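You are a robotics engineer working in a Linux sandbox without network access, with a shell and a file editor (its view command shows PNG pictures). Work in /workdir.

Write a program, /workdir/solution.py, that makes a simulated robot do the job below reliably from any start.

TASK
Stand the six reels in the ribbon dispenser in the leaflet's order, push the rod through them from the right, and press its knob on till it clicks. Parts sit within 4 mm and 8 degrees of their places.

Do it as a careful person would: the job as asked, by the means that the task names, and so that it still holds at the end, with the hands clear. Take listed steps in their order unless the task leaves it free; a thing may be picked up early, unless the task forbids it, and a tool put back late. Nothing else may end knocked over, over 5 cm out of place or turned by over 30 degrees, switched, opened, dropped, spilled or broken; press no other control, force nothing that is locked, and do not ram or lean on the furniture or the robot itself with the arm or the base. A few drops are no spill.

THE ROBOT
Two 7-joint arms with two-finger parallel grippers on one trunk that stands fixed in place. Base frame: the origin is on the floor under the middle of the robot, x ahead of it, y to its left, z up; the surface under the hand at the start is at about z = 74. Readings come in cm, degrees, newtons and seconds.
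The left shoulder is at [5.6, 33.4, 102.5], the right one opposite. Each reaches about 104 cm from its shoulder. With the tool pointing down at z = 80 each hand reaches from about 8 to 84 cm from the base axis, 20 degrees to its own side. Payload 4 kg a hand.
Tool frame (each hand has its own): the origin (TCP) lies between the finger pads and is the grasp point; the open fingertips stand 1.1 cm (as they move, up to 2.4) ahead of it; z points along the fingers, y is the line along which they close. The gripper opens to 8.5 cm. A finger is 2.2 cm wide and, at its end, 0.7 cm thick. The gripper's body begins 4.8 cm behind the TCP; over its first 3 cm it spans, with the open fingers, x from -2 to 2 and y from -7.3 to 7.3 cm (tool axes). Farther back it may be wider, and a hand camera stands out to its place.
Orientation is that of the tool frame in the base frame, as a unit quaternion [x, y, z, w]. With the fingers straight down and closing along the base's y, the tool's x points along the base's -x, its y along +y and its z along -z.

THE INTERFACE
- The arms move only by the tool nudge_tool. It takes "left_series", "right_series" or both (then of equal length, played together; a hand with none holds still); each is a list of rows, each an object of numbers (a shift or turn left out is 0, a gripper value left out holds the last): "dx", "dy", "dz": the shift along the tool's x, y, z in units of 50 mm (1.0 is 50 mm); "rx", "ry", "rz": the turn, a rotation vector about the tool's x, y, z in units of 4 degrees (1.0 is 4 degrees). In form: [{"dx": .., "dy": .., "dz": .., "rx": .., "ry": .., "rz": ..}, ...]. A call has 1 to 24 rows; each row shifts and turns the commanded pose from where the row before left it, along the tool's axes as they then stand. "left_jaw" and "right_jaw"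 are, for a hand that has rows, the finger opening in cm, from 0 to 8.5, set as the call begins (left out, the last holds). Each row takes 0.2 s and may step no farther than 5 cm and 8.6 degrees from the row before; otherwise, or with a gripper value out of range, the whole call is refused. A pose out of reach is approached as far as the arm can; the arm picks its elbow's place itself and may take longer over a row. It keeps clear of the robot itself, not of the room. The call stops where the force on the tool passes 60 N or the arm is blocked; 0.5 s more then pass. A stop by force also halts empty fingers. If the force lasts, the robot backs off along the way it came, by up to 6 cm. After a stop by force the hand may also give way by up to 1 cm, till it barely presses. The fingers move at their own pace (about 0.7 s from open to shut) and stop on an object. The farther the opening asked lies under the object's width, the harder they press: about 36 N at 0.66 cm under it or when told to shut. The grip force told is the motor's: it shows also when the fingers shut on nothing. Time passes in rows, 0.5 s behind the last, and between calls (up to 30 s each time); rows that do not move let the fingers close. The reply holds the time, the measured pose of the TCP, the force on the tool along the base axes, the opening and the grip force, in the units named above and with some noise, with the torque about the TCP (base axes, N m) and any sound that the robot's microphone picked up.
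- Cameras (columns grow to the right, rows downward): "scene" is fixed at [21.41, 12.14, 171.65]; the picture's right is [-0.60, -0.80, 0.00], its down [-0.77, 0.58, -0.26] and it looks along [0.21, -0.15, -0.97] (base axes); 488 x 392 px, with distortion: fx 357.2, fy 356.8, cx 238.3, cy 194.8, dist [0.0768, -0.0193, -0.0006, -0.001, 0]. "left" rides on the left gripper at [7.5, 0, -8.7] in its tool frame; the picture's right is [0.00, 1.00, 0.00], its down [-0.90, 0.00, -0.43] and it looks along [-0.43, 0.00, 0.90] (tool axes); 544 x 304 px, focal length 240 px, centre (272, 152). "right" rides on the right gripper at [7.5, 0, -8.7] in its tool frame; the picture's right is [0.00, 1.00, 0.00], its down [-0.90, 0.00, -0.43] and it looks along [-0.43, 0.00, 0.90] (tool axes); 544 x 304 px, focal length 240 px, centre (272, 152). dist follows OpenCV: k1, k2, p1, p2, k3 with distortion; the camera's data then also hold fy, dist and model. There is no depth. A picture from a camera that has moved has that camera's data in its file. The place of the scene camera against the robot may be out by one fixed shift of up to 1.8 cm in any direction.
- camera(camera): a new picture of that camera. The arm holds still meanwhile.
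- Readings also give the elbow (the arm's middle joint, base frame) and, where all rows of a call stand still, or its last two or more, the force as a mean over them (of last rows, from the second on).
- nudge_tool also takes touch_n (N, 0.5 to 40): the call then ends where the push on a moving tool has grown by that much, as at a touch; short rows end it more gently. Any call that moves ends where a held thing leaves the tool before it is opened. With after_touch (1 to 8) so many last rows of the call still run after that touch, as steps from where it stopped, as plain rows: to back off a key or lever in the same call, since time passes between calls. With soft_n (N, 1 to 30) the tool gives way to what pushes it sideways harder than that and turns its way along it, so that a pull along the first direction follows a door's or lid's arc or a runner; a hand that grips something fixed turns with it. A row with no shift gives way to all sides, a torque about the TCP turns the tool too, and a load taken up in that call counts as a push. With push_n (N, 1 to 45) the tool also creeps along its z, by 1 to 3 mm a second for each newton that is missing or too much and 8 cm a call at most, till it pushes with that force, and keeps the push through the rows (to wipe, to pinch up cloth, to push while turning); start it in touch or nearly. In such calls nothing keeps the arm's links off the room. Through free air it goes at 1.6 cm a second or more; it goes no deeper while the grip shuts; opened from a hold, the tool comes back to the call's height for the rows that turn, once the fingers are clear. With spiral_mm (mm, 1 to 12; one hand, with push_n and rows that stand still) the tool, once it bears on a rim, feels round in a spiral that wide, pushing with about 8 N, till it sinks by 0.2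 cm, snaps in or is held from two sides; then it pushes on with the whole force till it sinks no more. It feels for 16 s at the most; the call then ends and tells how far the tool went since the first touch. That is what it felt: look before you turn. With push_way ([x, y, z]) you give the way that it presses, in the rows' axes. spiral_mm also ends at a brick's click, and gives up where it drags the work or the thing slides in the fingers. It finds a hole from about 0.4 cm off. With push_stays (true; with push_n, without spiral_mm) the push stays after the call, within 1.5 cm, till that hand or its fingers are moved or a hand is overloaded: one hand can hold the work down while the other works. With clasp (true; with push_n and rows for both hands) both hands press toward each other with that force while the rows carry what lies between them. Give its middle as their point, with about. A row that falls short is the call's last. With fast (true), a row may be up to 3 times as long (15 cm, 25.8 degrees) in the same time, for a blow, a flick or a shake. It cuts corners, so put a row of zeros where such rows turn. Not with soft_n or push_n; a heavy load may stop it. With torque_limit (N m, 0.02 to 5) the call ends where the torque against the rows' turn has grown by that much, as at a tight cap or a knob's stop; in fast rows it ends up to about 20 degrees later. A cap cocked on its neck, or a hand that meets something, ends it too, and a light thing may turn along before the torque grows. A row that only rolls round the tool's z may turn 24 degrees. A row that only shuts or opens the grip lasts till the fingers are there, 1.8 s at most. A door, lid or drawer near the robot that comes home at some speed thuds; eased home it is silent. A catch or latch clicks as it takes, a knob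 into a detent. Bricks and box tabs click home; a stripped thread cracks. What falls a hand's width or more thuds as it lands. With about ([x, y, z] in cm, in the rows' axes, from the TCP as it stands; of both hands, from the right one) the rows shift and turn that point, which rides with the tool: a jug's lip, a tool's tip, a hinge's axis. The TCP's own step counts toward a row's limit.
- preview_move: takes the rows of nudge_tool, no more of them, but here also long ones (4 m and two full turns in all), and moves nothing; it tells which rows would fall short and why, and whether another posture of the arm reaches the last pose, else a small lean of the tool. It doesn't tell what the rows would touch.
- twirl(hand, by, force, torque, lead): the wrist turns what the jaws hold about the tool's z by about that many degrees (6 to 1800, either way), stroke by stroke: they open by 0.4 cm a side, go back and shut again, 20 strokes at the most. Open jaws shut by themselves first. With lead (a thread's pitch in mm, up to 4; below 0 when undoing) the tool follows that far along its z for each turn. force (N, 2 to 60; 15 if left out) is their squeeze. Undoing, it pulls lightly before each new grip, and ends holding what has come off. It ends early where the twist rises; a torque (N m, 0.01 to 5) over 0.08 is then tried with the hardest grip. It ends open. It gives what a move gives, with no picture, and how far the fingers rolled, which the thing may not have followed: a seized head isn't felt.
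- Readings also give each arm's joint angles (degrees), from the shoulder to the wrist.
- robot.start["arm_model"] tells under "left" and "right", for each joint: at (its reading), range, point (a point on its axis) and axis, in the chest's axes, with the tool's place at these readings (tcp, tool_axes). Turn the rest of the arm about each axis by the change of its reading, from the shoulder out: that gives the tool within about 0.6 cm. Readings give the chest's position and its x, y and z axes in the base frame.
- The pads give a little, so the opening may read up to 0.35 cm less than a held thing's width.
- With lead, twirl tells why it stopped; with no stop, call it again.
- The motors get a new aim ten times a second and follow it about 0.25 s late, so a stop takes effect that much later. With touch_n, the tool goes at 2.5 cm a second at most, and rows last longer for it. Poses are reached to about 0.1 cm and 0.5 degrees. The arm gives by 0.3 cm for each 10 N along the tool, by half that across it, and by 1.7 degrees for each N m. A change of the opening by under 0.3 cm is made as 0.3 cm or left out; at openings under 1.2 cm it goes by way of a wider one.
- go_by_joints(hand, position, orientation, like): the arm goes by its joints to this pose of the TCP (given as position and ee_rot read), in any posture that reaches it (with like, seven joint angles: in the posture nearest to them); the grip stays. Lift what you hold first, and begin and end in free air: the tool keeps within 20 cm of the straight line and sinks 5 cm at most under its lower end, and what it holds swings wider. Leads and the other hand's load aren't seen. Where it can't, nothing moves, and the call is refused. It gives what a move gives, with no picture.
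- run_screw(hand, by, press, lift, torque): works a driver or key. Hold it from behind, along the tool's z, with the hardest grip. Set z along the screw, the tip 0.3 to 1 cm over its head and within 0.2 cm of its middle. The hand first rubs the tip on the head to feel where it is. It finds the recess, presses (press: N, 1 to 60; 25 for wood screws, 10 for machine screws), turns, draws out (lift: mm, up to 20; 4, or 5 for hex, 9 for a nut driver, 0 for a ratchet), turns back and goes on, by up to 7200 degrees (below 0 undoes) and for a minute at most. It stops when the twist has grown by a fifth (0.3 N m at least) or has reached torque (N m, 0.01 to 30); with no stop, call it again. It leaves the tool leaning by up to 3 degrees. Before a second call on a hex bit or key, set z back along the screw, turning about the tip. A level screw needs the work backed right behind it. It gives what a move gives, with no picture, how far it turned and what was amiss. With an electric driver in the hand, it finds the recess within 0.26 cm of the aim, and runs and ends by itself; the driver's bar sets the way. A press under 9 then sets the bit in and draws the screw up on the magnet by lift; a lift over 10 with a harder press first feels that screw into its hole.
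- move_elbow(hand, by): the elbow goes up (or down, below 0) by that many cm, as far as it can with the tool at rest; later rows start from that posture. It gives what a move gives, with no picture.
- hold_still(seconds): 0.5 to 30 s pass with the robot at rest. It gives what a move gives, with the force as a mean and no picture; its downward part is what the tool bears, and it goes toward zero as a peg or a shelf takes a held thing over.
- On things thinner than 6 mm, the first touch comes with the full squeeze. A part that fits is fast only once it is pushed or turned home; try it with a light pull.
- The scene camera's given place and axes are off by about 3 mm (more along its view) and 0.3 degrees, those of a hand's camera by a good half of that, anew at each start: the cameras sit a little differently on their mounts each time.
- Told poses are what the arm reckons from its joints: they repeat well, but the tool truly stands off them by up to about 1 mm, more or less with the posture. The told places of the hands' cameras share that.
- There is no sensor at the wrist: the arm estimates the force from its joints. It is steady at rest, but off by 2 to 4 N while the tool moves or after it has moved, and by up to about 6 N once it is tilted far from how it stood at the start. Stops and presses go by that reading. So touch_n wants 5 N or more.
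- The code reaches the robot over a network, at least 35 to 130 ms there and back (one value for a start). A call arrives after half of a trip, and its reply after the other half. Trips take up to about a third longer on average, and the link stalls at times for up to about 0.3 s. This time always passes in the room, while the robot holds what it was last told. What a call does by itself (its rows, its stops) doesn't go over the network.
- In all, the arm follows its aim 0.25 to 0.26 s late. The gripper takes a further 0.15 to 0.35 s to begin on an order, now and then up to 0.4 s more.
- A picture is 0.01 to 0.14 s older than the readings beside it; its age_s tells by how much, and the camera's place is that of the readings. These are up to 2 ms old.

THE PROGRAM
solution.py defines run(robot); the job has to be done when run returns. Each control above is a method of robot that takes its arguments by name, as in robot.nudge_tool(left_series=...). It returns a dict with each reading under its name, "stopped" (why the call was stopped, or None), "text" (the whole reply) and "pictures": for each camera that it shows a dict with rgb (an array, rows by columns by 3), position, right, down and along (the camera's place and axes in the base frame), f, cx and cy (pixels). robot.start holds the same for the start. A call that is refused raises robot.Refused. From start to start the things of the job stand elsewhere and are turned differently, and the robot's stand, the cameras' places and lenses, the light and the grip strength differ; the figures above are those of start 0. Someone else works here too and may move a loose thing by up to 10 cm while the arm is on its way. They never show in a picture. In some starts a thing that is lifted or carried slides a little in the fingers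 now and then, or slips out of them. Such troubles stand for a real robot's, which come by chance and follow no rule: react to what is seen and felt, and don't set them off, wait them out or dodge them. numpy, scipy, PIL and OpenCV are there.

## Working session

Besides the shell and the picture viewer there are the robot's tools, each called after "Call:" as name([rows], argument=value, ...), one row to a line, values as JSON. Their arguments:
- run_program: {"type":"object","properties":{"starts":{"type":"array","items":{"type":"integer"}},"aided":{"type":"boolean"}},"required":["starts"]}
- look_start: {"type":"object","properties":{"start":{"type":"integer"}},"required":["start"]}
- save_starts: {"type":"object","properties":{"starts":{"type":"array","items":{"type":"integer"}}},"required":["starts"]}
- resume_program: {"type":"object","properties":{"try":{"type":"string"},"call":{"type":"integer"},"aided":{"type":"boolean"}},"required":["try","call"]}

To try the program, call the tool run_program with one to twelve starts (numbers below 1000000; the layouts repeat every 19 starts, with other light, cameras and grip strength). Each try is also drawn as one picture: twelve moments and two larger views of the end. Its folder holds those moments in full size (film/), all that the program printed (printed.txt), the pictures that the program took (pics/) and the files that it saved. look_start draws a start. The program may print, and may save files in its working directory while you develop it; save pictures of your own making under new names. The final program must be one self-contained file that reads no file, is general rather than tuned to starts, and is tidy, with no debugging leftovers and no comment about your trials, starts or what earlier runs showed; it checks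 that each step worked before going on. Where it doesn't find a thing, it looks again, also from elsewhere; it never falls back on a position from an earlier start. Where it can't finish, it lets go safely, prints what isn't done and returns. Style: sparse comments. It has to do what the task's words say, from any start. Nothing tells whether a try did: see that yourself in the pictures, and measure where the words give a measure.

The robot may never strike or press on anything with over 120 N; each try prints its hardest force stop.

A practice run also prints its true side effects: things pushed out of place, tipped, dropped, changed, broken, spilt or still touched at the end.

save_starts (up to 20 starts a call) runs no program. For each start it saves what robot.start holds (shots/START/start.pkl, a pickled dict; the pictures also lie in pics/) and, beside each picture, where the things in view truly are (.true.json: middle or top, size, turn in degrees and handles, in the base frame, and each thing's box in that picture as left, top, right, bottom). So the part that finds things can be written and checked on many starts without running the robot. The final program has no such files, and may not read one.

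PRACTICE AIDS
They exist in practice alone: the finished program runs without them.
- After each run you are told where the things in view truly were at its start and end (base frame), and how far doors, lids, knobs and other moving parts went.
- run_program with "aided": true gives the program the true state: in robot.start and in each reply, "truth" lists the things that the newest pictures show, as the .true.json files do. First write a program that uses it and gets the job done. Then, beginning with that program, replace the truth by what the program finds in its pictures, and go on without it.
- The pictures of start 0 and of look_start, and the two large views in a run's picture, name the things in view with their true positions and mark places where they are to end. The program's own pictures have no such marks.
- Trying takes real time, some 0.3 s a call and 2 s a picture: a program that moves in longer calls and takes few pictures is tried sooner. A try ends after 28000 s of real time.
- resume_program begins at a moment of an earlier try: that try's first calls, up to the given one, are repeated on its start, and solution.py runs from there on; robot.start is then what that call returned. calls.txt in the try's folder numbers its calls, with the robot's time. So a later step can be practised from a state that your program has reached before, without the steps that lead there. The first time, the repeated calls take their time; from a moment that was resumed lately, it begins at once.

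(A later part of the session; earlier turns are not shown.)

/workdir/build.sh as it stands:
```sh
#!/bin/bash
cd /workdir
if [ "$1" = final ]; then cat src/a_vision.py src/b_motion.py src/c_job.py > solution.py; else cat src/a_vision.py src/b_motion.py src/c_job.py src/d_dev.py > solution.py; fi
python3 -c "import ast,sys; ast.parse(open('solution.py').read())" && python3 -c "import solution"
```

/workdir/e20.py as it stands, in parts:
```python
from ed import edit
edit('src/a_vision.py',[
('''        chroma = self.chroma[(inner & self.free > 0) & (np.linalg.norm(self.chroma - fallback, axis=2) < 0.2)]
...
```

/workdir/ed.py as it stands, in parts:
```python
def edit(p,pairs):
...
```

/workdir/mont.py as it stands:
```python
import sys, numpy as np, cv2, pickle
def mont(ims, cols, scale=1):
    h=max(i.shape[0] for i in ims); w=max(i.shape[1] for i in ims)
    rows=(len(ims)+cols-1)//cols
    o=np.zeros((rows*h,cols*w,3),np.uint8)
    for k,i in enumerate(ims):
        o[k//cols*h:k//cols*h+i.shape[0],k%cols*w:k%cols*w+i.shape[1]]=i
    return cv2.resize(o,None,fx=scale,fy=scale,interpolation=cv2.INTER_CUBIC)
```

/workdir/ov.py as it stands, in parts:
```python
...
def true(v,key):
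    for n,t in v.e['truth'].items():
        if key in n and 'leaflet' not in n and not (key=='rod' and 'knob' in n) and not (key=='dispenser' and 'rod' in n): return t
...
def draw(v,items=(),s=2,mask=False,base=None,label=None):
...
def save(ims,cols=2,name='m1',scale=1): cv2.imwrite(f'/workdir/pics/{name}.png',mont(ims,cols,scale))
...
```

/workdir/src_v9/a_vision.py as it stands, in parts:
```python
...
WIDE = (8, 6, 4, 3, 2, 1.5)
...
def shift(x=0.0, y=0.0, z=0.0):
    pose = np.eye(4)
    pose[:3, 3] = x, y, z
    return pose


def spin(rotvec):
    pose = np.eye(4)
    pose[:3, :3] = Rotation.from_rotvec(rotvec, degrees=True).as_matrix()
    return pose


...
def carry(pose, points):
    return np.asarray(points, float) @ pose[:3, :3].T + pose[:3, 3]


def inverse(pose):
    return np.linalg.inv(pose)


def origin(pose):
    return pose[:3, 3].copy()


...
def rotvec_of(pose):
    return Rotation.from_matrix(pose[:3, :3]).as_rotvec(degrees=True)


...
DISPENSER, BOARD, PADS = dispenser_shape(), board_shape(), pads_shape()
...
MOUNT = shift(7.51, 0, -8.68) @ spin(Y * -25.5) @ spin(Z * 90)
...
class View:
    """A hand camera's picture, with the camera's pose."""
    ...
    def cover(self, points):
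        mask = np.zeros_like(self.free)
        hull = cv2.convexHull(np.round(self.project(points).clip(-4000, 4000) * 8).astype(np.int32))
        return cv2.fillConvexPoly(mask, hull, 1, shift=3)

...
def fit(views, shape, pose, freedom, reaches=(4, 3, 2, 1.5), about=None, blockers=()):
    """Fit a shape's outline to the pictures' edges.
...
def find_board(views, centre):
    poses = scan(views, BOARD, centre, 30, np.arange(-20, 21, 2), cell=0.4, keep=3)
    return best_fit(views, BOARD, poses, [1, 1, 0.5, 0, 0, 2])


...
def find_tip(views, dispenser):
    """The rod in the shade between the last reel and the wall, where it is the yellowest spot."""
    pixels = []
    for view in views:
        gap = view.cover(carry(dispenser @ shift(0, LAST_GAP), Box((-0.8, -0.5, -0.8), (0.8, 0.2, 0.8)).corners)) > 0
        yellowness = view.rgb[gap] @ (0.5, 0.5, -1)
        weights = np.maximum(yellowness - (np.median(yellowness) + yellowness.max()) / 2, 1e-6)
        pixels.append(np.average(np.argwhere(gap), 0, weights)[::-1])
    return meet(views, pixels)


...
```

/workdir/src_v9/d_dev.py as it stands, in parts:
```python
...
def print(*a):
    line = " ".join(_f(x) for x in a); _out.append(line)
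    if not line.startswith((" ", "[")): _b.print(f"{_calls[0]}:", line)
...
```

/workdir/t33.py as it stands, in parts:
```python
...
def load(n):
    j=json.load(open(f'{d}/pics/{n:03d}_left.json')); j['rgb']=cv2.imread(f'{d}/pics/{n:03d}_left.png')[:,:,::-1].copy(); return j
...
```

View /workdir/pics/m1.png

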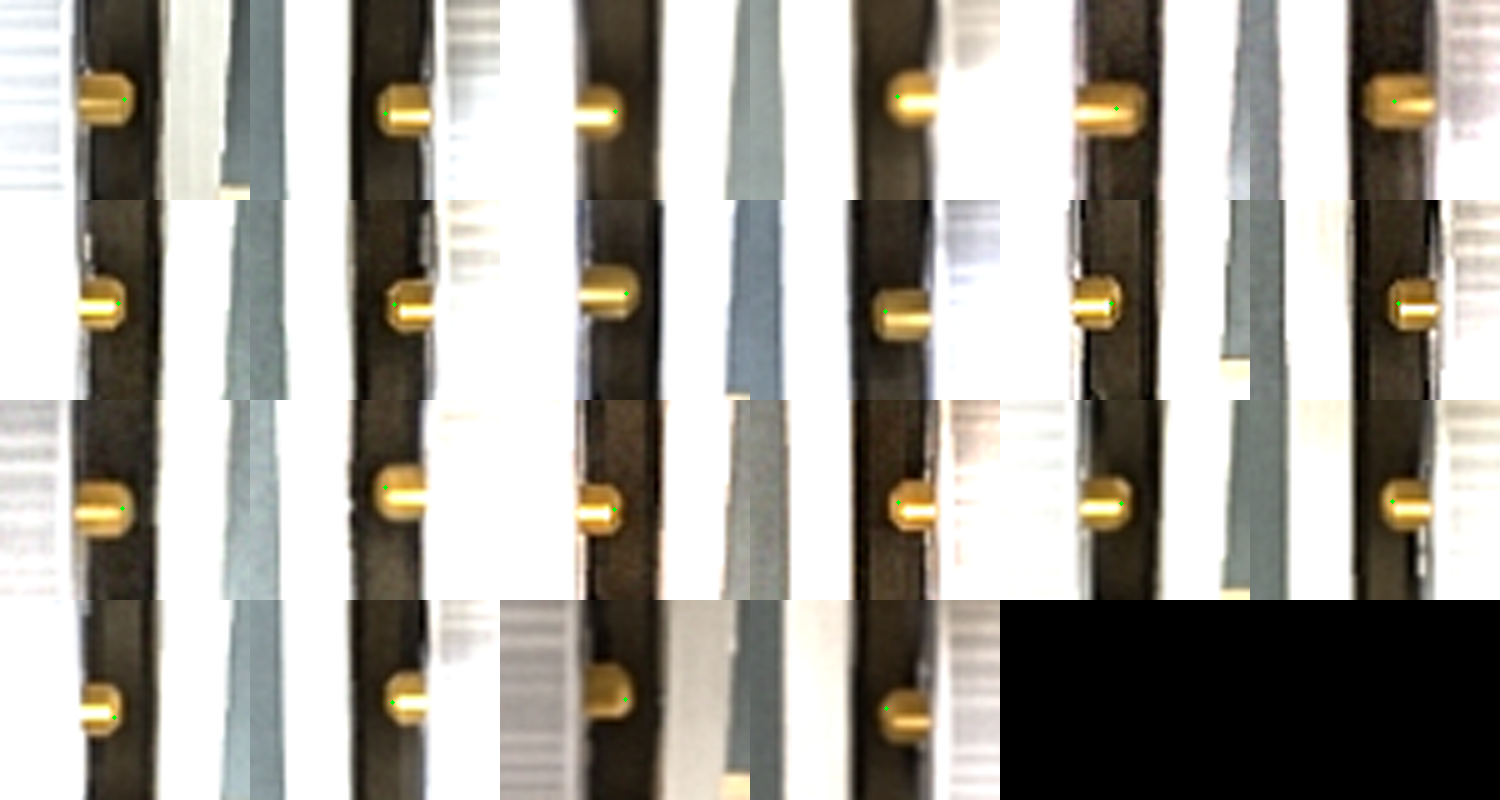

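```bash
cd /workdir && cat > e21.py <<'E'
from ed import edit
edit('src/a_vision.py',[("""        weights = np.maximum(yellowness - (np.median(yellowness) + yellowness.max()) / 2, 1e-6)
        pixels.append(np.average(np.argwhere(gap), 0, weights)[::-1])
""","""        spot = yellowness >= 0.7 * np.median(yellowness) + 0.3 * yellowness.max()
        pixels.append(np.argwhere(gap)[spot].mean(0)[::-1])
""")])
E
python3 e21.py; cat > t38.py <<'E'
from ov import *
rows=[]
for s in range(100,260):
    st=pickle.load(open(f'shots/{s}/start.pkl','rb'))
    r=[s]
    for side in ('left','right'):
        p=st['pictures'][side]
        pose=shift(*st[side+'_position'])@spin(Rotation.from_quat(st[side+'_ee_rot']).as_rotvec(True))
        v=View(p,np.eye(4),MOUNT,st[side+'_opening']); v.free[:]=1
        pads,sup=fit([v],PADS,np.eye(4),[0.12,0.12,0.17,0.1,0.1,0.1],WIDE,MOUNT)
        v=View(p,pose,inverse(pads)@MOUNT,st[side+'_opening'])
        j=json.load(open(f'shots/{s}/pics/000_scene.true.json')); j=j if isinstance(j,list) else j.get('things',j)
        b=[t for t in j if 'board' in t['name']][0]
        r.append((v,sup))
    board,bs=find_board([r[1][0],r[2][0]],(50,-10,74.6))
    out=[s,bs,np.linalg.norm(origin(board)[:2]-b['centre'][:2])]
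    for (v,sup),side in zip(r[1:],('left','right')):
        inner = v.cover(carry(board, np.array([(1, 1, 0), (1, -1, 0), (-1, -1, 0), (-1, 1, 0)]) * (13, 28, 0)))&v.free>0
        raw=np.float32(st['pictures'][side]['rgb'])
        if inner.sum()>500:
            c=np.median(v.chroma[inner],0); g=np.median(raw[inner].mean(1)); n=1.48*np.median(abs(raw-cv2.GaussianBlur(raw,(0,0),2))[inner])
        else: c=(np.nan,np.nan);g=n=np.nan
        g2=raw.mean(2); e1=np.hypot(*np.gradient(cv2.GaussianBlur(g2,(0,0),.5))); e2=np.hypot(*np.gradient(cv2.GaussianBlur(g2,(0,0),1.5)))
        sharp=np.percentile(e1,99.7)/np.percentile(e2,99.7)
        out+=[sup,*c,g,n,sharp,(raw.max(2)>253).mean()]
    rows.append(out)
R=np.array(rows); np.save('cams.npy',R)
names='s bsup berr Lsup Lr Lb Lg Ln Lsharp Lsat Rsup Rr Rb Rg Rn Rsharp Rsat'.split()
for k,n in enumerate(names[1:],1):
    o=[i for i in np.argsort(R[:,k]) if not np.isnan(R[i,k])]
    print(n,len(o),'med %.2f'%np.nanmedian(R[:,k]),'low',[(int(R[i,0]),round(R[i,k],2)) for i in o[:4]],'high',[(int(R[i,0]),round(R[i,k],2)) for i in o[-4:]])
E
python3 t38.py | sed 's/np.float64//g'
```

```text
bsup 160 med 0.72 low [(238, (0.24)), (182, (0.47)), (239, (0.49)), (143, (0.5))] high [(139, (0.93)), (230, (0.95)), (154, (0.97)), (173, (0.98))]
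berr 160 med 0.09 low [(259, (0.01)), (126, (0.01)), (250, (0.01)), (210, (0.03))] high [(239, (0.37)), (106, (0.61)), (182, (0.67)), (238, (1.1))]
Lsup 160 med 0.90 low [(115, (0.12)), (100, (0.58)), (136, (0.58)), (190, (0.62))] high [(251, (0.94)), (254, (0.94)), (258, (0.94)), (259, (0.94))]
Lr 160 med -0.02 low [(259, (-0.11)), (227, (-0.11)), (165, (-0.1)), (153, (-0.1))] high [(233, (0.06)), (235, (0.07)), (115, (0.07)), (143, (0.09))]
Lb 160 med -0.05 low [(235, (-0.14)), (170, (-0.14)), (238, (-0.14)), (146, (-0.14))] high [(172, (0.04)), (197, (0.04)), (227, (0.05)), (222, (0.06))]
Lg 160 med 92.17 low [(134, (39.67)), (186, (66.0)), (169, (67.0)), (113, (70.0))] high [(254, (117.17)), (190, (118.67)), (173, (120.0)), (165, (126.5))]
Ln 160 med 2.18 low [(175, (0.97)), (136, (1.15)), (167, (1.17)), (194, (1.23))] high [(252, (4.15)), (203, (4.2)), (122, (4.23)), (245, (4.33))]
Lsharp 160 med 1.88 low [(113, (1.48)), (102, (1.5)), (165, (1.51)), (175, (1.51))] high [(181, (2.32)), (188, (2.33)), (242, (2.39)), (118, (2.41))]
Lsat 160 med 0.00 low [(100, (0.0)), (101, (0.0)), (102, (0.0)), (104, (0.0))] high [(226, (0.13)), (189, (0.14)), (187, (0.17)), (115, (0.23))]
Rsup 160 med 0.90 low [(102, (0.69)), (182, (0.69)), (188, (0.71)), (155, (0.73))] high [(240, (0.94)), (253, (0.94)), (258, (0.94)), (259, (0.94))]
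Rr 160 med -0.02 low [(247, (-0.1)), (209, (-0.1)), (173, (-0.08)), (216, (-0.08))] high [(210, (0.05)), (146, (0.06)), (206, (0.06)), (251, (0.06))]
Rb 160 med -0.05 low [(238, (-0.14)), (206, (-0.13)), (146, (-0.12)), (116, (-0.12))] high [(258, (0.03)), (176, (0.04)), (172, (0.04)), (171, (0.31))]
Rg 160 med 95.00 low [(147, (64.0)), (109, (66.67)), (158, (69.33)), (240, (71.33))] high [(207, (130.67)), (174, (132.67)), (247, (134.67)), (135, (137.67))]
Rn 160 med 2.17 low [(143, (1.12)), (150, (1.14)), (110, (1.15)), (190, (1.18))] high [(160, (3.54)), (187, (3.68)), (235, (3.86)), (102, (4.49))]
Rsharp 160 med 1.91 low [(240, (1.5)), (192, (1.51)), (206, (1.52)), (213, (1.52))] high [(257, (2.44)), (126, (2.44)), (112, (2.53)), (144, (2.54))]
Rsat 160 med 0.00 low [(101, (0.0)), (104, (0.0)), (105, (0.0)), (114, (0.0))] high [(180, (0.2)), (223, (0.25)), (130, (0.26)), (134, (0.26))]
```

```bash
cd /workdir && python3 -c "
import cv2
from mont import mont
ims=[]
for s,c in ((115,'left'),(134,'left'),(134,'right'),(171,'right'),(238,'right'),(130,'right'),(143,'left'),(100,'left'),(136,'left')):
    im=cv2.imread(f'shots/{s}/pics/000_{c}.png'); cv2.putText(im,f'{s} {c}',(5,15),0,.5,(0,0,255)); ims.append(im)
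cv2.imwrite('pics/m1.png',mont(ims,3,1))
"; ./build.sh
```

```text
(no output)
```

View /workdir/pics/m1.png

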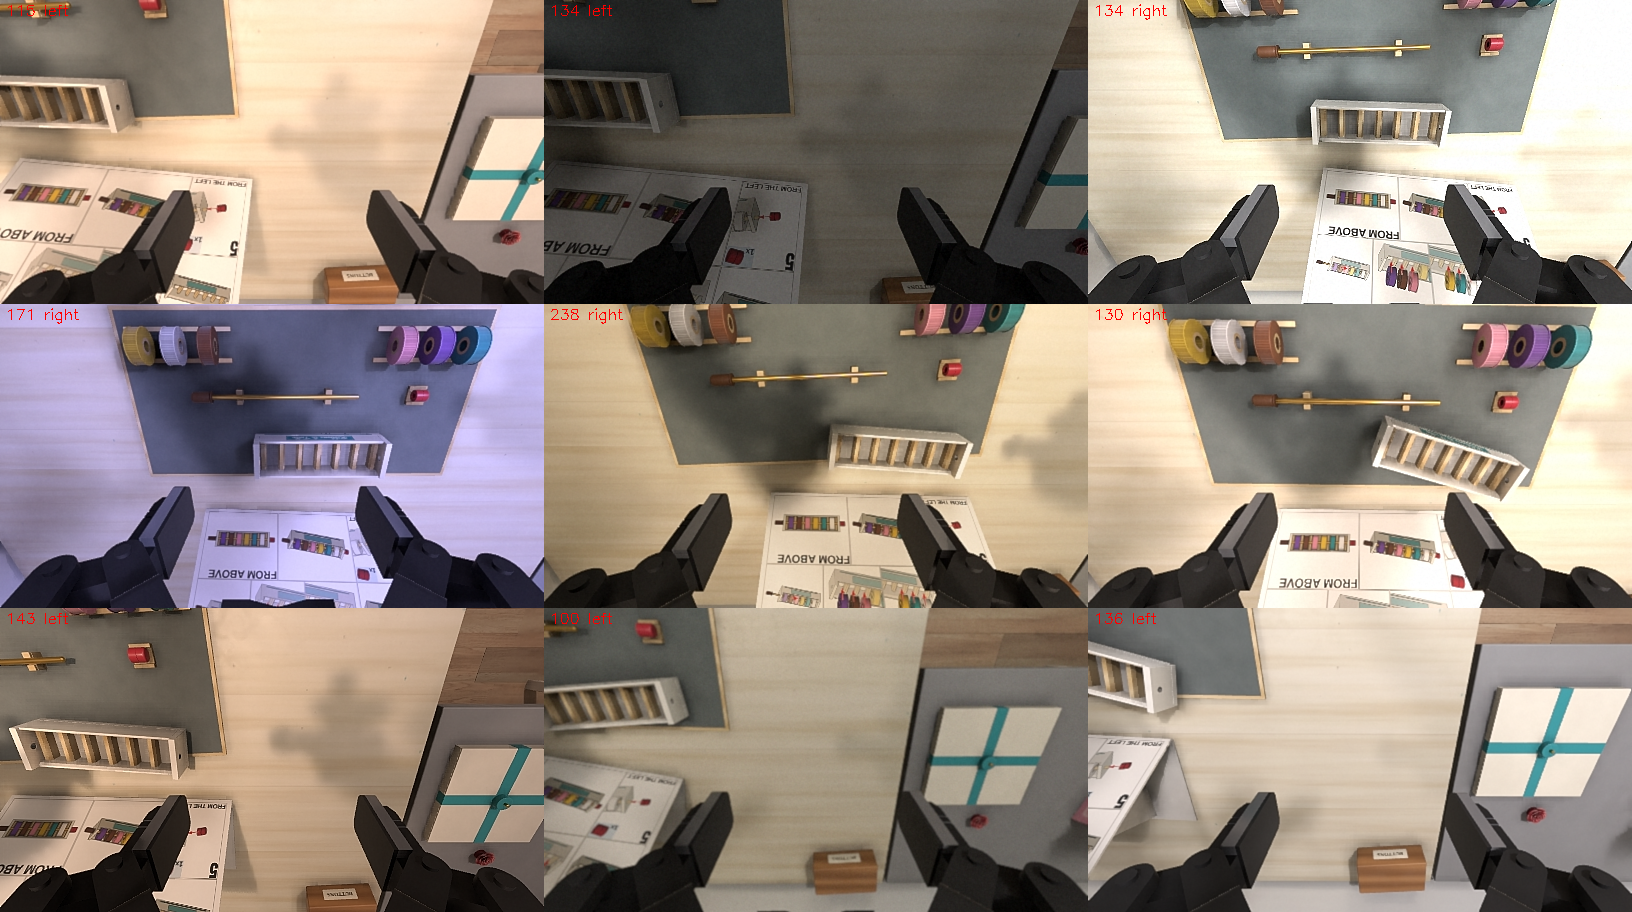

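Call:
run_program(starts=[81,115,134,171,238,130,100,136], aided=true)

```text
start 81: the program ran to its end; ended at 361 s after 201 calls; force stops 0; side effects: none; picture: runs/057_start81/film.png
truly, at the start (base frame, cm): ribbon dispenser middle [48.7, 6.2, 77.3], turned 94.0 degrees; white tulle reel middle [28.7, -24.1, 77.3], turned -2.0 degrees; teal tulle reel middle [30.0, 20.7, 77.3], turned -2.0 degrees; yellow satin reel middle [28.6, -29.3, 77.3], turned -2.0 degrees; pink lace reel middle [29.7, 10.3, 77.3], turned -2.0 degrees; brown velvet reel middle [28.8, -18.9, 77.3], turned -2.0 degrees; purple satin reel middle [29.8, 15.5, 77.3], turned -2.0 degrees; dispenser rod middle [36.9, -8.9, 76.6], turned 178.0 degrees; rod knob middle [37.5, 15.5, 76.2], turned 158.0 degrees; reel project board middle [38.6, -4.6, 75.3], turned -92.0 degrees; dispenser leaflet middle [70.2, -8.8, 87.3], turned -101.0 degrees
truly, at the end (base frame, cm): ribbon dispenser middle [48.6, 6.2, 77.3], turned -91.0 degrees; white tulle reel middle [48.9, 14.8, 78.5], turned -1.0 degrees; teal tulle reel middle [48.9, 11.3, 78.5], turned -1.0 degrees; yellow satin reel middle [48.5, 8.0, 78.5], turned 179.0 degrees; pink lace reel middle [48.7, 4.6, 78.5], turned -1.0 degrees; brown velvet reel middle [48.6, 1.1, 78.5], turned -1.0 degrees; purple satin reel middle [48.5, -2.2, 78.5], turned -1.0 degrees; dispenser rod middle [48.5, 5.0, 78.4], turned 178.0 degrees; rod knob middle [48.8, 19.0, 78.4], turned 178.0 degrees
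200: Done.
GOOD knob-rod 14.0 cpu 11 views 49 END snapped

start 115: the program ran to its end; ended at 528 s after 298 calls; force stops 0; side effects: none; picture: runs/057_start115/film.png
truly, at the start (base frame, cm): ribbon dispenser middle [51.8, -5.6, 77.3], turned 88.0 degrees; white tulle reel middle [32.1, -27.3, 77.3], turned 2.0 degrees; teal tulle reel middle [30.9, 17.5, 77.3], turned 2.0 degrees; yellow satin reel middle [32.2, -32.5, 77.3], turned 2.0 degrees; pink lace reel middle [31.1, 7.1, 77.3], turned 2.0 degrees; brown velvet reel middle [31.9, -22.1, 77.3], turned 2.0 degrees; purple satin reel middle [31.0, 12.3, 77.3], turned 2.0 degrees; dispenser rod middle [39.4, -11.6, 76.6], turned -178.0 degrees; rod knob middle [38.7, 12.8, 76.2], turned 161.0 degrees; reel project board middle [40.9, -7.2, 75.3], turned -88.0 degrees; dispenser leaflet middle [74.3, 3.1, 87.3], turned -96.0 degrees
truly, at the end (base frame, cm): ribbon dispenser middle [47.9, 1.7, 77.3], turned -89.0 degrees; white tulle reel middle [47.7, 10.2, 78.5], turned -179.0 degrees; teal tulle reel middle [48.0, 6.7, 78.4], turned 1.0 degrees; yellow satin reel middle [47.7, 3.4, 78.4], turned -179.0 degrees; pink lace reel middle [48.1, -0.1, 78.4], turned 1.0 degrees; brown velvet reel middle [47.8, -3.3, 78.4], turned -179.0 degrees; purple satin reel middle [48.0, -6.7, 78.5], turned 1.0 degrees; dispenser rod middle [47.9, 0.7, 78.4], turned -179.0 degrees; rod knob middle [38.7, 13.0, 76.2], turned 161.0 degrees
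17: Setback: the fingers met something beside the dispenser.
186: Setback: can't see the knob well.
203: Setback: can't see the knob well.
220: Setback: can't see the knob well.
237: Setback: can't see the knob well.
270: Setback: the dispenser isn't where it was.
287: Setback: can't see the knob well.
297: Not done: the knob.
BAD knob-rod 15.52 cpu 37 views 92 END NOT DONE

start 134: the program ran to its end; ended at 387 s after 220 calls; force stops 0; side effects: none; picture: runs/057_start134/film.png
truly, at the start (base frame, cm): ribbon dispenser middle [51.8, -5.6, 77.3], turned 88.0 degrees; white tulle reel middle [32.1, -27.3, 77.3], turned 2.0 degrees; teal tulle reel middle [30.9, 17.5, 77.3], turned 2.0 degrees; yellow satin reel middle [32.2, -32.5, 77.3], turned 2.0 degrees; pink lace reel middle [31.1, 7.1, 77.3], turned 2.0 degrees; brown velvet reel middle [31.9, -22.1, 77.3], turned 2.0 degrees; purple satin reel middle [31.0, 12.3, 77.3], turned 2.0 degrees; dispenser rod middle [39.4, -11.6, 76.6], turned -178.0 degrees; rod knob middle [38.7, 12.8, 76.2], turned 161.0 degrees; reel project board middle [40.9, -7.2, 75.3], turned -88.0 degrees; dispenser leaflet middle [74.3, 3.1, 87.3], turned -96.0 degrees
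truly, at the end (base frame, cm): ribbon dispenser middle [51.1, -5.7, 77.3], turned -89.0 degrees; white tulle reel middle [50.8, 2.9, 78.5], turned -179.0 degrees; teal tulle reel middle [51.1, -0.5, 78.4], turned 1.0 degrees; yellow satin reel middle [50.9, -4.0, 78.5], turned -179.0 degrees; pink lace reel middle [51.3, -7.5, 78.4], turned 1.0 degrees; brown velvet reel middle [51.2, -10.8, 78.5], turned -179.0 degrees; purple satin reel middle [51.4, -14.2, 78.4], turned 1.0 degrees; dispenser rod middle [51.1, -6.9, 78.4], turned -179.0 degrees; rod knob middle [50.8, 7.1, 78.4], turned -179.0 degrees
83: Setback: the brown reel has slipped out of the right hand.
219: Done.
GOOD knob-rod 14.0 cpu 14 views 55 END snapped

start 171: the program ran to its end; ended at 372 s after 232 calls; force stops 0; side effects: none; picture: runs/057_start171/film.png
truly, at the start (base frame, cm): ribbon dispenser middle [55.4, -5.5, 77.3], turned -90.0 degrees; white tulle reel middle [37.1, -28.8, 77.3], turned 0.0 degrees; teal tulle reel middle [37.1, 16.0, 77.3], turned 0.0 degrees; yellow satin reel middle [37.1, -34.0, 77.3], turned 0.0 degrees; pink lace reel middle [37.1, 5.6, 77.3], turned 0.0 degrees; brown velvet reel middle [37.1, -23.6, 77.3], turned 0.0 degrees; purple satin reel middle [37.1, 10.8, 77.3], turned 0.0 degrees; dispenser rod middle [44.9, -13.4, 76.6], turned -180.0 degrees; rod knob middle [44.8, 11.1, 76.2], turned 160.0 degrees; reel project board middle [46.4, -9.0, 75.3], turned -90.0 degrees; dispenser leaflet middle [80.2, -8.1, 87.3], turned -92.0 degrees
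truly, at the end (base frame, cm): ribbon dispenser middle [55.5, -5.0, 77.3], turned -90.0 degrees; white tulle reel middle [55.5, 3.5, 78.5], turned 2.0 degrees; teal tulle reel middle [55.6, 0.0, 78.5], turned 0.0 degrees; yellow satin reel middle [55.6, -3.4, 78.4], turned 0.0 degrees; pink lace reel middle [55.6, -6.7, 78.4], turned 0.0 degrees; brown velvet reel middle [55.3, -10.2, 78.5], turned 0.0 degrees; purple satin reel middle [55.6, -13.6, 78.5], turned 0.0 degrees; dispenser rod middle [55.4, -6.3, 78.4], turned -180.0 degrees; rod knob middle [55.4, 7.8, 78.4], turned -180.0 degrees
231: Done.
GOOD knob-rod 14.1 cpu 12 views 60 END snapped

start 238: the program ran to its end; ended at 356 s after 205 calls; force stops 0; side effects: none; picture: runs/057_start238/film.png
truly, at the start (base frame, cm): ribbon dispenser middle [54.3, 1.4, 77.3], turned 86.0 degrees; white tulle reel middle [34.6, -31.2, 77.3], turned 2.0 degrees; teal tulle reel middle [32.6, 13.5, 77.3], turned 2.0 degrees; yellow satin reel middle [34.8, -36.4, 77.3], turned 2.0 degrees; pink lace reel middle [33.1, 3.2, 77.3], turned 2.0 degrees; brown velvet reel middle [34.4, -26.0, 77.3], turned 2.0 degrees; purple satin reel middle [32.9, 8.4, 77.3], turned 2.0 degrees; dispenser rod middle [41.7, -15.5, 76.6], turned -178.0 degrees; rod knob middle [40.6, 8.9, 76.2], turned 162.0 degrees; reel project board middle [43.1, -11.0, 75.3], turned -88.0 degrees; dispenser leaflet middle [75.4, -1.4, 87.3], turned -92.0 degrees
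truly, at the end (base frame, cm): ribbon dispenser middle [52.6, 0.1, 77.3], turned -87.0 degrees; white tulle reel middle [52.4, 8.5, 78.4], turned 3.0 degrees; teal tulle reel middle [52.3, 5.1, 78.5], turned -177.0 degrees; yellow satin reel middle [52.7, 1.7, 78.5], turned 3.0 degrees; pink lace reel middle [52.8, -1.6, 78.5], turned 3.0 degrees; brown velvet reel middle [53.0, -5.1, 78.4], turned 3.0 degrees; purple satin reel middle [53.2, -8.5, 78.5], turned 3.0 degrees; dispenser rod middle [52.6, -1.0, 78.4], turned -177.0 degrees; rod knob middle [52.0, 13.0, 78.4], turned -177.0 degrees
204: Done.
GOOD knob-rod 14.01 cpu 12 views 52 END snapped

start 130: the program ran to its end; ended at 330 s after 193 calls; force stops 0; side effects: none; picture: runs/057_start130/film.png
truly, at the start (base frame, cm): ribbon dispenser middle [61.9, -2.2, 77.3], turned -108.0 degrees; white tulle reel middle [44.5, -33.4, 77.3], turned -1.0 degrees; teal tulle reel middle [45.1, 11.4, 77.3], turned -1.0 degrees; yellow satin reel middle [44.4, -38.6, 77.3], turned -1.0 degrees; pink lace reel middle [45.0, 1.0, 77.3], turned -1.0 degrees; brown velvet reel middle [44.6, -28.2, 77.3], turned -1.0 degrees; purple satin reel middle [45.1, 6.2, 77.3], turned -1.0 degrees; dispenser rod middle [52.5, -18.1, 76.6], turned 179.0 degrees; rod knob middle [52.8, 6.3, 76.2], turned 159.0 degrees; reel project board middle [54.1, -13.8, 75.3], turned -91.0 degrees; dispenser leaflet middle [84.0, -11.4, 87.3], turned -91.0 degrees
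truly, at the end (base frame, cm): ribbon dispenser middle [62.0, -2.7, 77.3], turned -91.0 degrees; white tulle reel middle [62.3, 5.9, 78.4], turned -1.0 degrees; teal tulle reel middle [62.2, 2.5, 78.5], turned -1.0 degrees; yellow satin reel middle [62.1, -0.9, 78.5], turned -1.0 degrees; pink lace reel middle [62.1, -4.4, 78.4], turned -1.0 degrees; brown velvet reel middle [62.0, -7.8, 78.5], turned -1.0 degrees; purple satin reel middle [62.0, -11.2, 78.4], turned -1.0 degrees; dispenser rod middle [61.9, -3.9, 78.4], turned 179.0 degrees; rod knob middle [62.1, 10.1, 78.4], turned 179.0 degrees
192: Done.
GOOD knob-rod 14.0 cpu 10 views 49 END snapped

start 100: the program ran to its end; ended at 1754 s after 1081 calls; force stops 0; side effects: none; picture: runs/057_start100/film.png
truly, at the start (base frame, cm): ribbon dispenser middle [48.7, 6.2, 77.3], turned 94.0 degrees; white tulle reel middle [28.7, -24.1, 77.3], turned -2.0 degrees; teal tulle reel middle [30.0, 20.7, 77.3], turned -2.0 degrees; yellow satin reel middle [28.6, -29.3, 77.3], turned -2.0 degrees; pink lace reel middle [29.7, 10.3, 77.3], turned -2.0 degrees; brown velvet reel middle [28.8, -18.9, 77.3], turned -2.0 degrees; purple satin reel middle [29.8, 15.5, 77.3], turned -2.0 degrees; dispenser rod middle [36.9, -8.9, 76.6], turned 178.0 degrees; rod knob middle [37.5, 15.5, 76.2], turned 158.0 degrees; reel project board middle [38.6, -4.6, 75.3], turned -92.0 degrees; dispenser leaflet middle [70.2, -8.8, 87.3], turned -101.0 degrees
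truly, at the end (base frame, cm): ribbon dispenser middle [49.4, 11.3, 77.3], turned -91.0 degrees; white tulle reel middle [49.6, 19.7, 78.5], turned -1.0 degrees; teal tulle reel middle [49.6, 16.3, 78.5], turned -1.0 degrees; yellow satin reel middle [49.5, 12.9, 78.4], turned -1.0 degrees; pink lace reel middle [49.4, 9.5, 78.5], turned -1.0 degrees; brown velvet reel middle [49.4, 6.1, 78.4], turned -1.0 degrees; purple satin reel middle [49.3, 2.7, 78.4], turned -1.0 degrees; dispenser rod middle [37.0, -8.9, 76.6], turned 179.0 degrees; rod knob middle [37.5, 15.7, 76.2], turned 158.0 degrees
215: Setback: the rod doesn't go through.
430: Setback: the rod doesn't go through.
628: Setback: the rod doesn't go through.
862: Setback: the rod doesn't go through.
1069: Setback: the rod doesn't go through.
1080: Not done: the rod, the knob.
BAD knob-rod 24.61 cpu 204 views 231 END NOT DONE

start 136: the program ran to its end; ended at 804 s after 437 calls; force stops 0; side effects: none; picture: runs/057_start136/film.png
truly, at the start (base frame, cm): ribbon dispenser middle [46.7, -5.3, 77.3], turned 75.0 degrees; white tulle reel middle [27.0, -29.3, 77.3], turned -1.0 degrees; teal tulle reel middle [27.7, 15.5, 77.3], turned -1.0 degrees; yellow satin reel middle [27.0, -34.5, 77.3], turned -1.0 degrees; pink lace reel middle [27.5, 5.1, 77.3], turned -1.0 degrees; brown velvet reel middle [27.1, -24.1, 77.3], turned -1.0 degrees; purple satin reel middle [27.6, 10.3, 77.3], turned -1.0 degrees; dispenser rod middle [35.0, -14.0, 76.6], turned 179.0 degrees; rod knob middle [35.3, 10.5, 76.2], turned 159.0 degrees; reel project board middle [36.7, -9.6, 75.3], turned -91.0 degrees; dispenser leaflet middle [67.8, -19.9, 87.3], turned -93.0 degrees
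truly, at the end (base frame, cm): ribbon dispenser middle [46.6, 1.0, 77.3], turned -90.0 degrees; white tulle reel middle [46.5, 9.4, 78.5], turned 180.0 degrees; teal tulle reel middle [46.7, 6.0, 78.5], turned 0.0 degrees; yellow satin reel middle [46.5, 2.6, 78.5], turned 180.0 degrees; pink lace reel middle [46.8, -0.8, 78.4], turned 0.0 degrees; brown velvet reel middle [46.5, -4.2, 78.5], turned 180.0 degrees; purple satin reel middle [46.7, -7.6, 78.5], turned 0.0 degrees; dispenser rod middle [35.0, -14.0, 76.6], turned 179.0 degrees; rod knob middle [35.3, 10.6, 76.2], turned 157.0 degrees
157: Setback: the dispenser isn't where it was.
243: Setback: the dispenser isn't where it was.
306: Setback: the dispenser isn't where it was.
374: Setback: the dispenser isn't where it was.
425: Setback: the dispenser isn't where it was.
436: Not done: the rod, the knob.
BAD knob-rod 24.61 cpu 73 views 97 END NOT DONE
```

```bash
cd /workdir && cat > t39.py <<'E'
from ov import *
ims=[]
for s,side in ((115,'left'),(100,'left'),(136,'left'),(190,'left'),(102,'right'),(251,'left')):
    st=pickle.load(open(f'shots/{s}/start.pkl','rb')); p=st['pictures'][side]
    v=View(p,np.eye(4),MOUNT,st[side+'_opening']); v.free[:]=1; v.raw=np.asarray(p['rgb'])
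    pads,sup=fit([v],PADS,np.eye(4),[0.12,0.12,0.17,0.1,0.1,0.1],WIDE,MOUNT)
    print(s,sup,origin(inverse(MOUNT)@inverse(pads)@MOUNT),rotvec_of(pads),p['f'],st[side+'_opening'])
    im=draw(v,[(PADS,pads)],s=3); ims.append(im[500:900,380:1250])
save(ims,2)
E
python3 t39.py; grep -v "^      !" runs/057_start115/log.txt | sed -n 1,30p | cut -c1-200; grep -n -A12 "take_knob" runs/057_start115/log.txt | head -30 | cut -c1-200
```

```text
115 0.125 [-0.23 -0.15 -0.16] [ 0.   -0.01 -0.04] 239.6 8.53
100 0.5833333333333334 [-0.    0.23  0.01] [ 0.03  0.03 -0.03] 239.6 8.53
136 0.5833333333333334 [-0.1   0.18  0.02] [-0.05  0.02  0.02] 239.6 8.53
190 0.625 [-0.11 -0.12  0.27] [ 0.01 -0.02 -0.03] 239.6 8.53
102 0.6875 [-0.14  0.24 -0.15] [-0.07  0.04  0.03] 239.6 8.53
251 0.9375 [-0.01 -0.02 -0.15] [-0.05  0.01  0.04] 239.6 8.51
[0] settle
[1] settle
   find_board (v0, v1) ([41.   -7.21 74.52] yaw 1.6 rise 0.0, 0.58) TRUE [40.9, -7.2, 75.3] -88.0 0
   find_board (v2) ([41.   -7.16 74.52] yaw 1.7 rise 0.0, 0.77) TRUE [40.9, -7.2, 75.3] -88.0 0
[5] read_leaflet
   read_order v3 (white, teal, yellow, pink, brown, purple)
   read_order v4 (white, teal, yellow, pink, brown, purple)
[9] search_dispenser right
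   find_dispenser (v5) ([51.85 -5.63 78.42] yaw 178.1 rise -0.0, 0.92) TRUE [51.8, -5.6, 77.3] 88.0 0
   spot v5 white [ 32.03 -27.25  77.22] yaw -2.6 rise 0.0 TRUE [32.1, -27.3, 77.3] 2.0 90
   spot v5 brown [ 32.1  -22.13  77.22] yaw 1.1 rise 0.0 TRUE [31.9, -22.1, 77.3] 2.0 90
   spot v5 pink [31.17  7.28 77.22] yaw 5.8 rise -0.0 TRUE [31.1, 7.1, 77.3] 2.0 90
   spot v5 purple [31.06 12.46 77.22] yaw 6.8 rise -0.0 TRUE [31.0, 12.3, 77.3] 2.0 90
   spot v5 teal [30.9  17.58 77.22] yaw 0.3 rise 0.0 TRUE [30.9, 17.5, 77.3] 2.0 90
   spot v5 yellow [ 32.34 -32.49  77.22] yaw 1.8 rise 0.0 TRUE [32.2, -32.5, 77.3] 2.0 90
   spot v5 knob [38.78 13.08 75.62] yaw 56.6 rise 90.0 TRUE [38.7, 12.8, 76.2] 161.0 93
   spot v5 rod [39.32  1.99 75.51] yaw 1.2 rise 0.0 TRUE [39.4, -11.6, 76.6] -178.0 90
[11] straighten
   follow_dispenser (v6) ([51.83 -5.61 78.42] yaw 178.1 rise -0.0, 0.86) TRUE [51.8, -5.6, 77.3] 88.0 0
[13] take right dispenser
Setback: the fingers met something beside the dispenser.
[17] put_back left
[18] put_back right
[19] search_dispenser right
   find_dispenser (v7) ([47.89 -1.88 78.42] yaw 180.0 rise -0.0, 0.90) TRUE [47.8, -1.9, 77.3] 90.0 0
   spot v7 white [ 32.02 -27.2   77.22] yaw 6.7 rise 0.0 TRUE [32.1, -27.3, 77.3] 2.0 90
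   spot v7 brown [ 32.08 -22.14  77.22] yaw -0.0 rise 0.0 TRUE [31.9, -22.1, 77.3] 2.0 90
   spot v7 pink [31.23  7.24 77.22] yaw 2.9 rise -0.0 TRUE [31.1, 7.1, 77.3] 2.0 90
   spot v7 purple [31.06 12.44 77.22] yaw 6.1 rise -0.0 TRUE [31.0, 12.3, 77.3] 2.0 90
   spot v7 teal [30.89 17.54 77.22] yaw 1.8 rise 0.0 TRUE [30.9, 17.5, 77.3] 2.0 90
124:[180] take_knob
125-   spot v48 knob [38.27 13.13 75.52] yaw 3.4 rise -0.0 TRUE [38.7, 12.8, 76.2] 161.0 93
126-Setback: can't see the knob well.
127-[186] put_back left
128-[187] thread_rod
129-   follow_dispenser (v51) ([48.14 -0.89 78.42] yaw 1.4 rise -0.0, 0.74) TRUE [47.9, -0.6, 77.3] -89.0 0
130-   find_dispenser (v51) ([48.16 -1.83 78.42] yaw 1.4 rise -0.0, 0.71) TRUE [47.9, -0.6, 77.3] -89.0 0
131-   slide right 11.70 11.57 (-0.20, -4.70, -1.80)
132-   shove v52 v53 0.37
133-   feed_rod (1, 11.70, 12.85) False 11.20 [48.13 -0.53 78.42] TRUE [47.9, -0.3, 77.3] -89.0 0
134-   filled v54 brass 1.00
135-[194] press_knob
136:[194] take_knob
137-[194] search left knob
138-   spot v55 knob [38.75 13.4  75.62] yaw 42.9 rise 90.0 TRUE [38.7, 12.8, 76.2] 161.0 93
139-   spot v56 knob [38.31 13.15 75.62] yaw -22.8 rise 90.0 TRUE [38.7, 12.9, 76.2] 161.0 93
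140-Setback: can't see the knob well.
141-[203] put_back left
142-[204] thread_rod
143-   follow_dispenser (v59) ([48.09 -0.39 78.42] yaw 1.3 rise -0.0, 0.78) TRUE [47.8, -0.2, 77.3] -89.0 0
144-   find_dispenser (v59) ([48.12 -1.32 78.42] yaw 1.2 rise -0.0, 0.75) TRUE [47.8, -0.2, 77.3] -89.0 0
145-   slide right 11.70 11.56 (0.90, -4.00, -0.40)
146-   shove v60 v61 0.37
147-   feed_rod (1, 11.70, 12.85) False 11.19 [48.08 -0.03 78.42] TRUE [47.8, 0.2, 77.3] -89.0 0
148-   filled v62 brass 1.00
--
150:[211] take_knob
151-[211] search left knob
152-   spot v63 knob [38.74 13.41 75.62] yaw 41.8 rise 90.0 TRUE [38.7, 12.9, 76.2] 161.0 93
153-   spot v64 knob [38.27 13.16 75.62] yaw -12.6 rise 90.0 TRUE [38.7, 12.9, 76.2] 161.0 93
```

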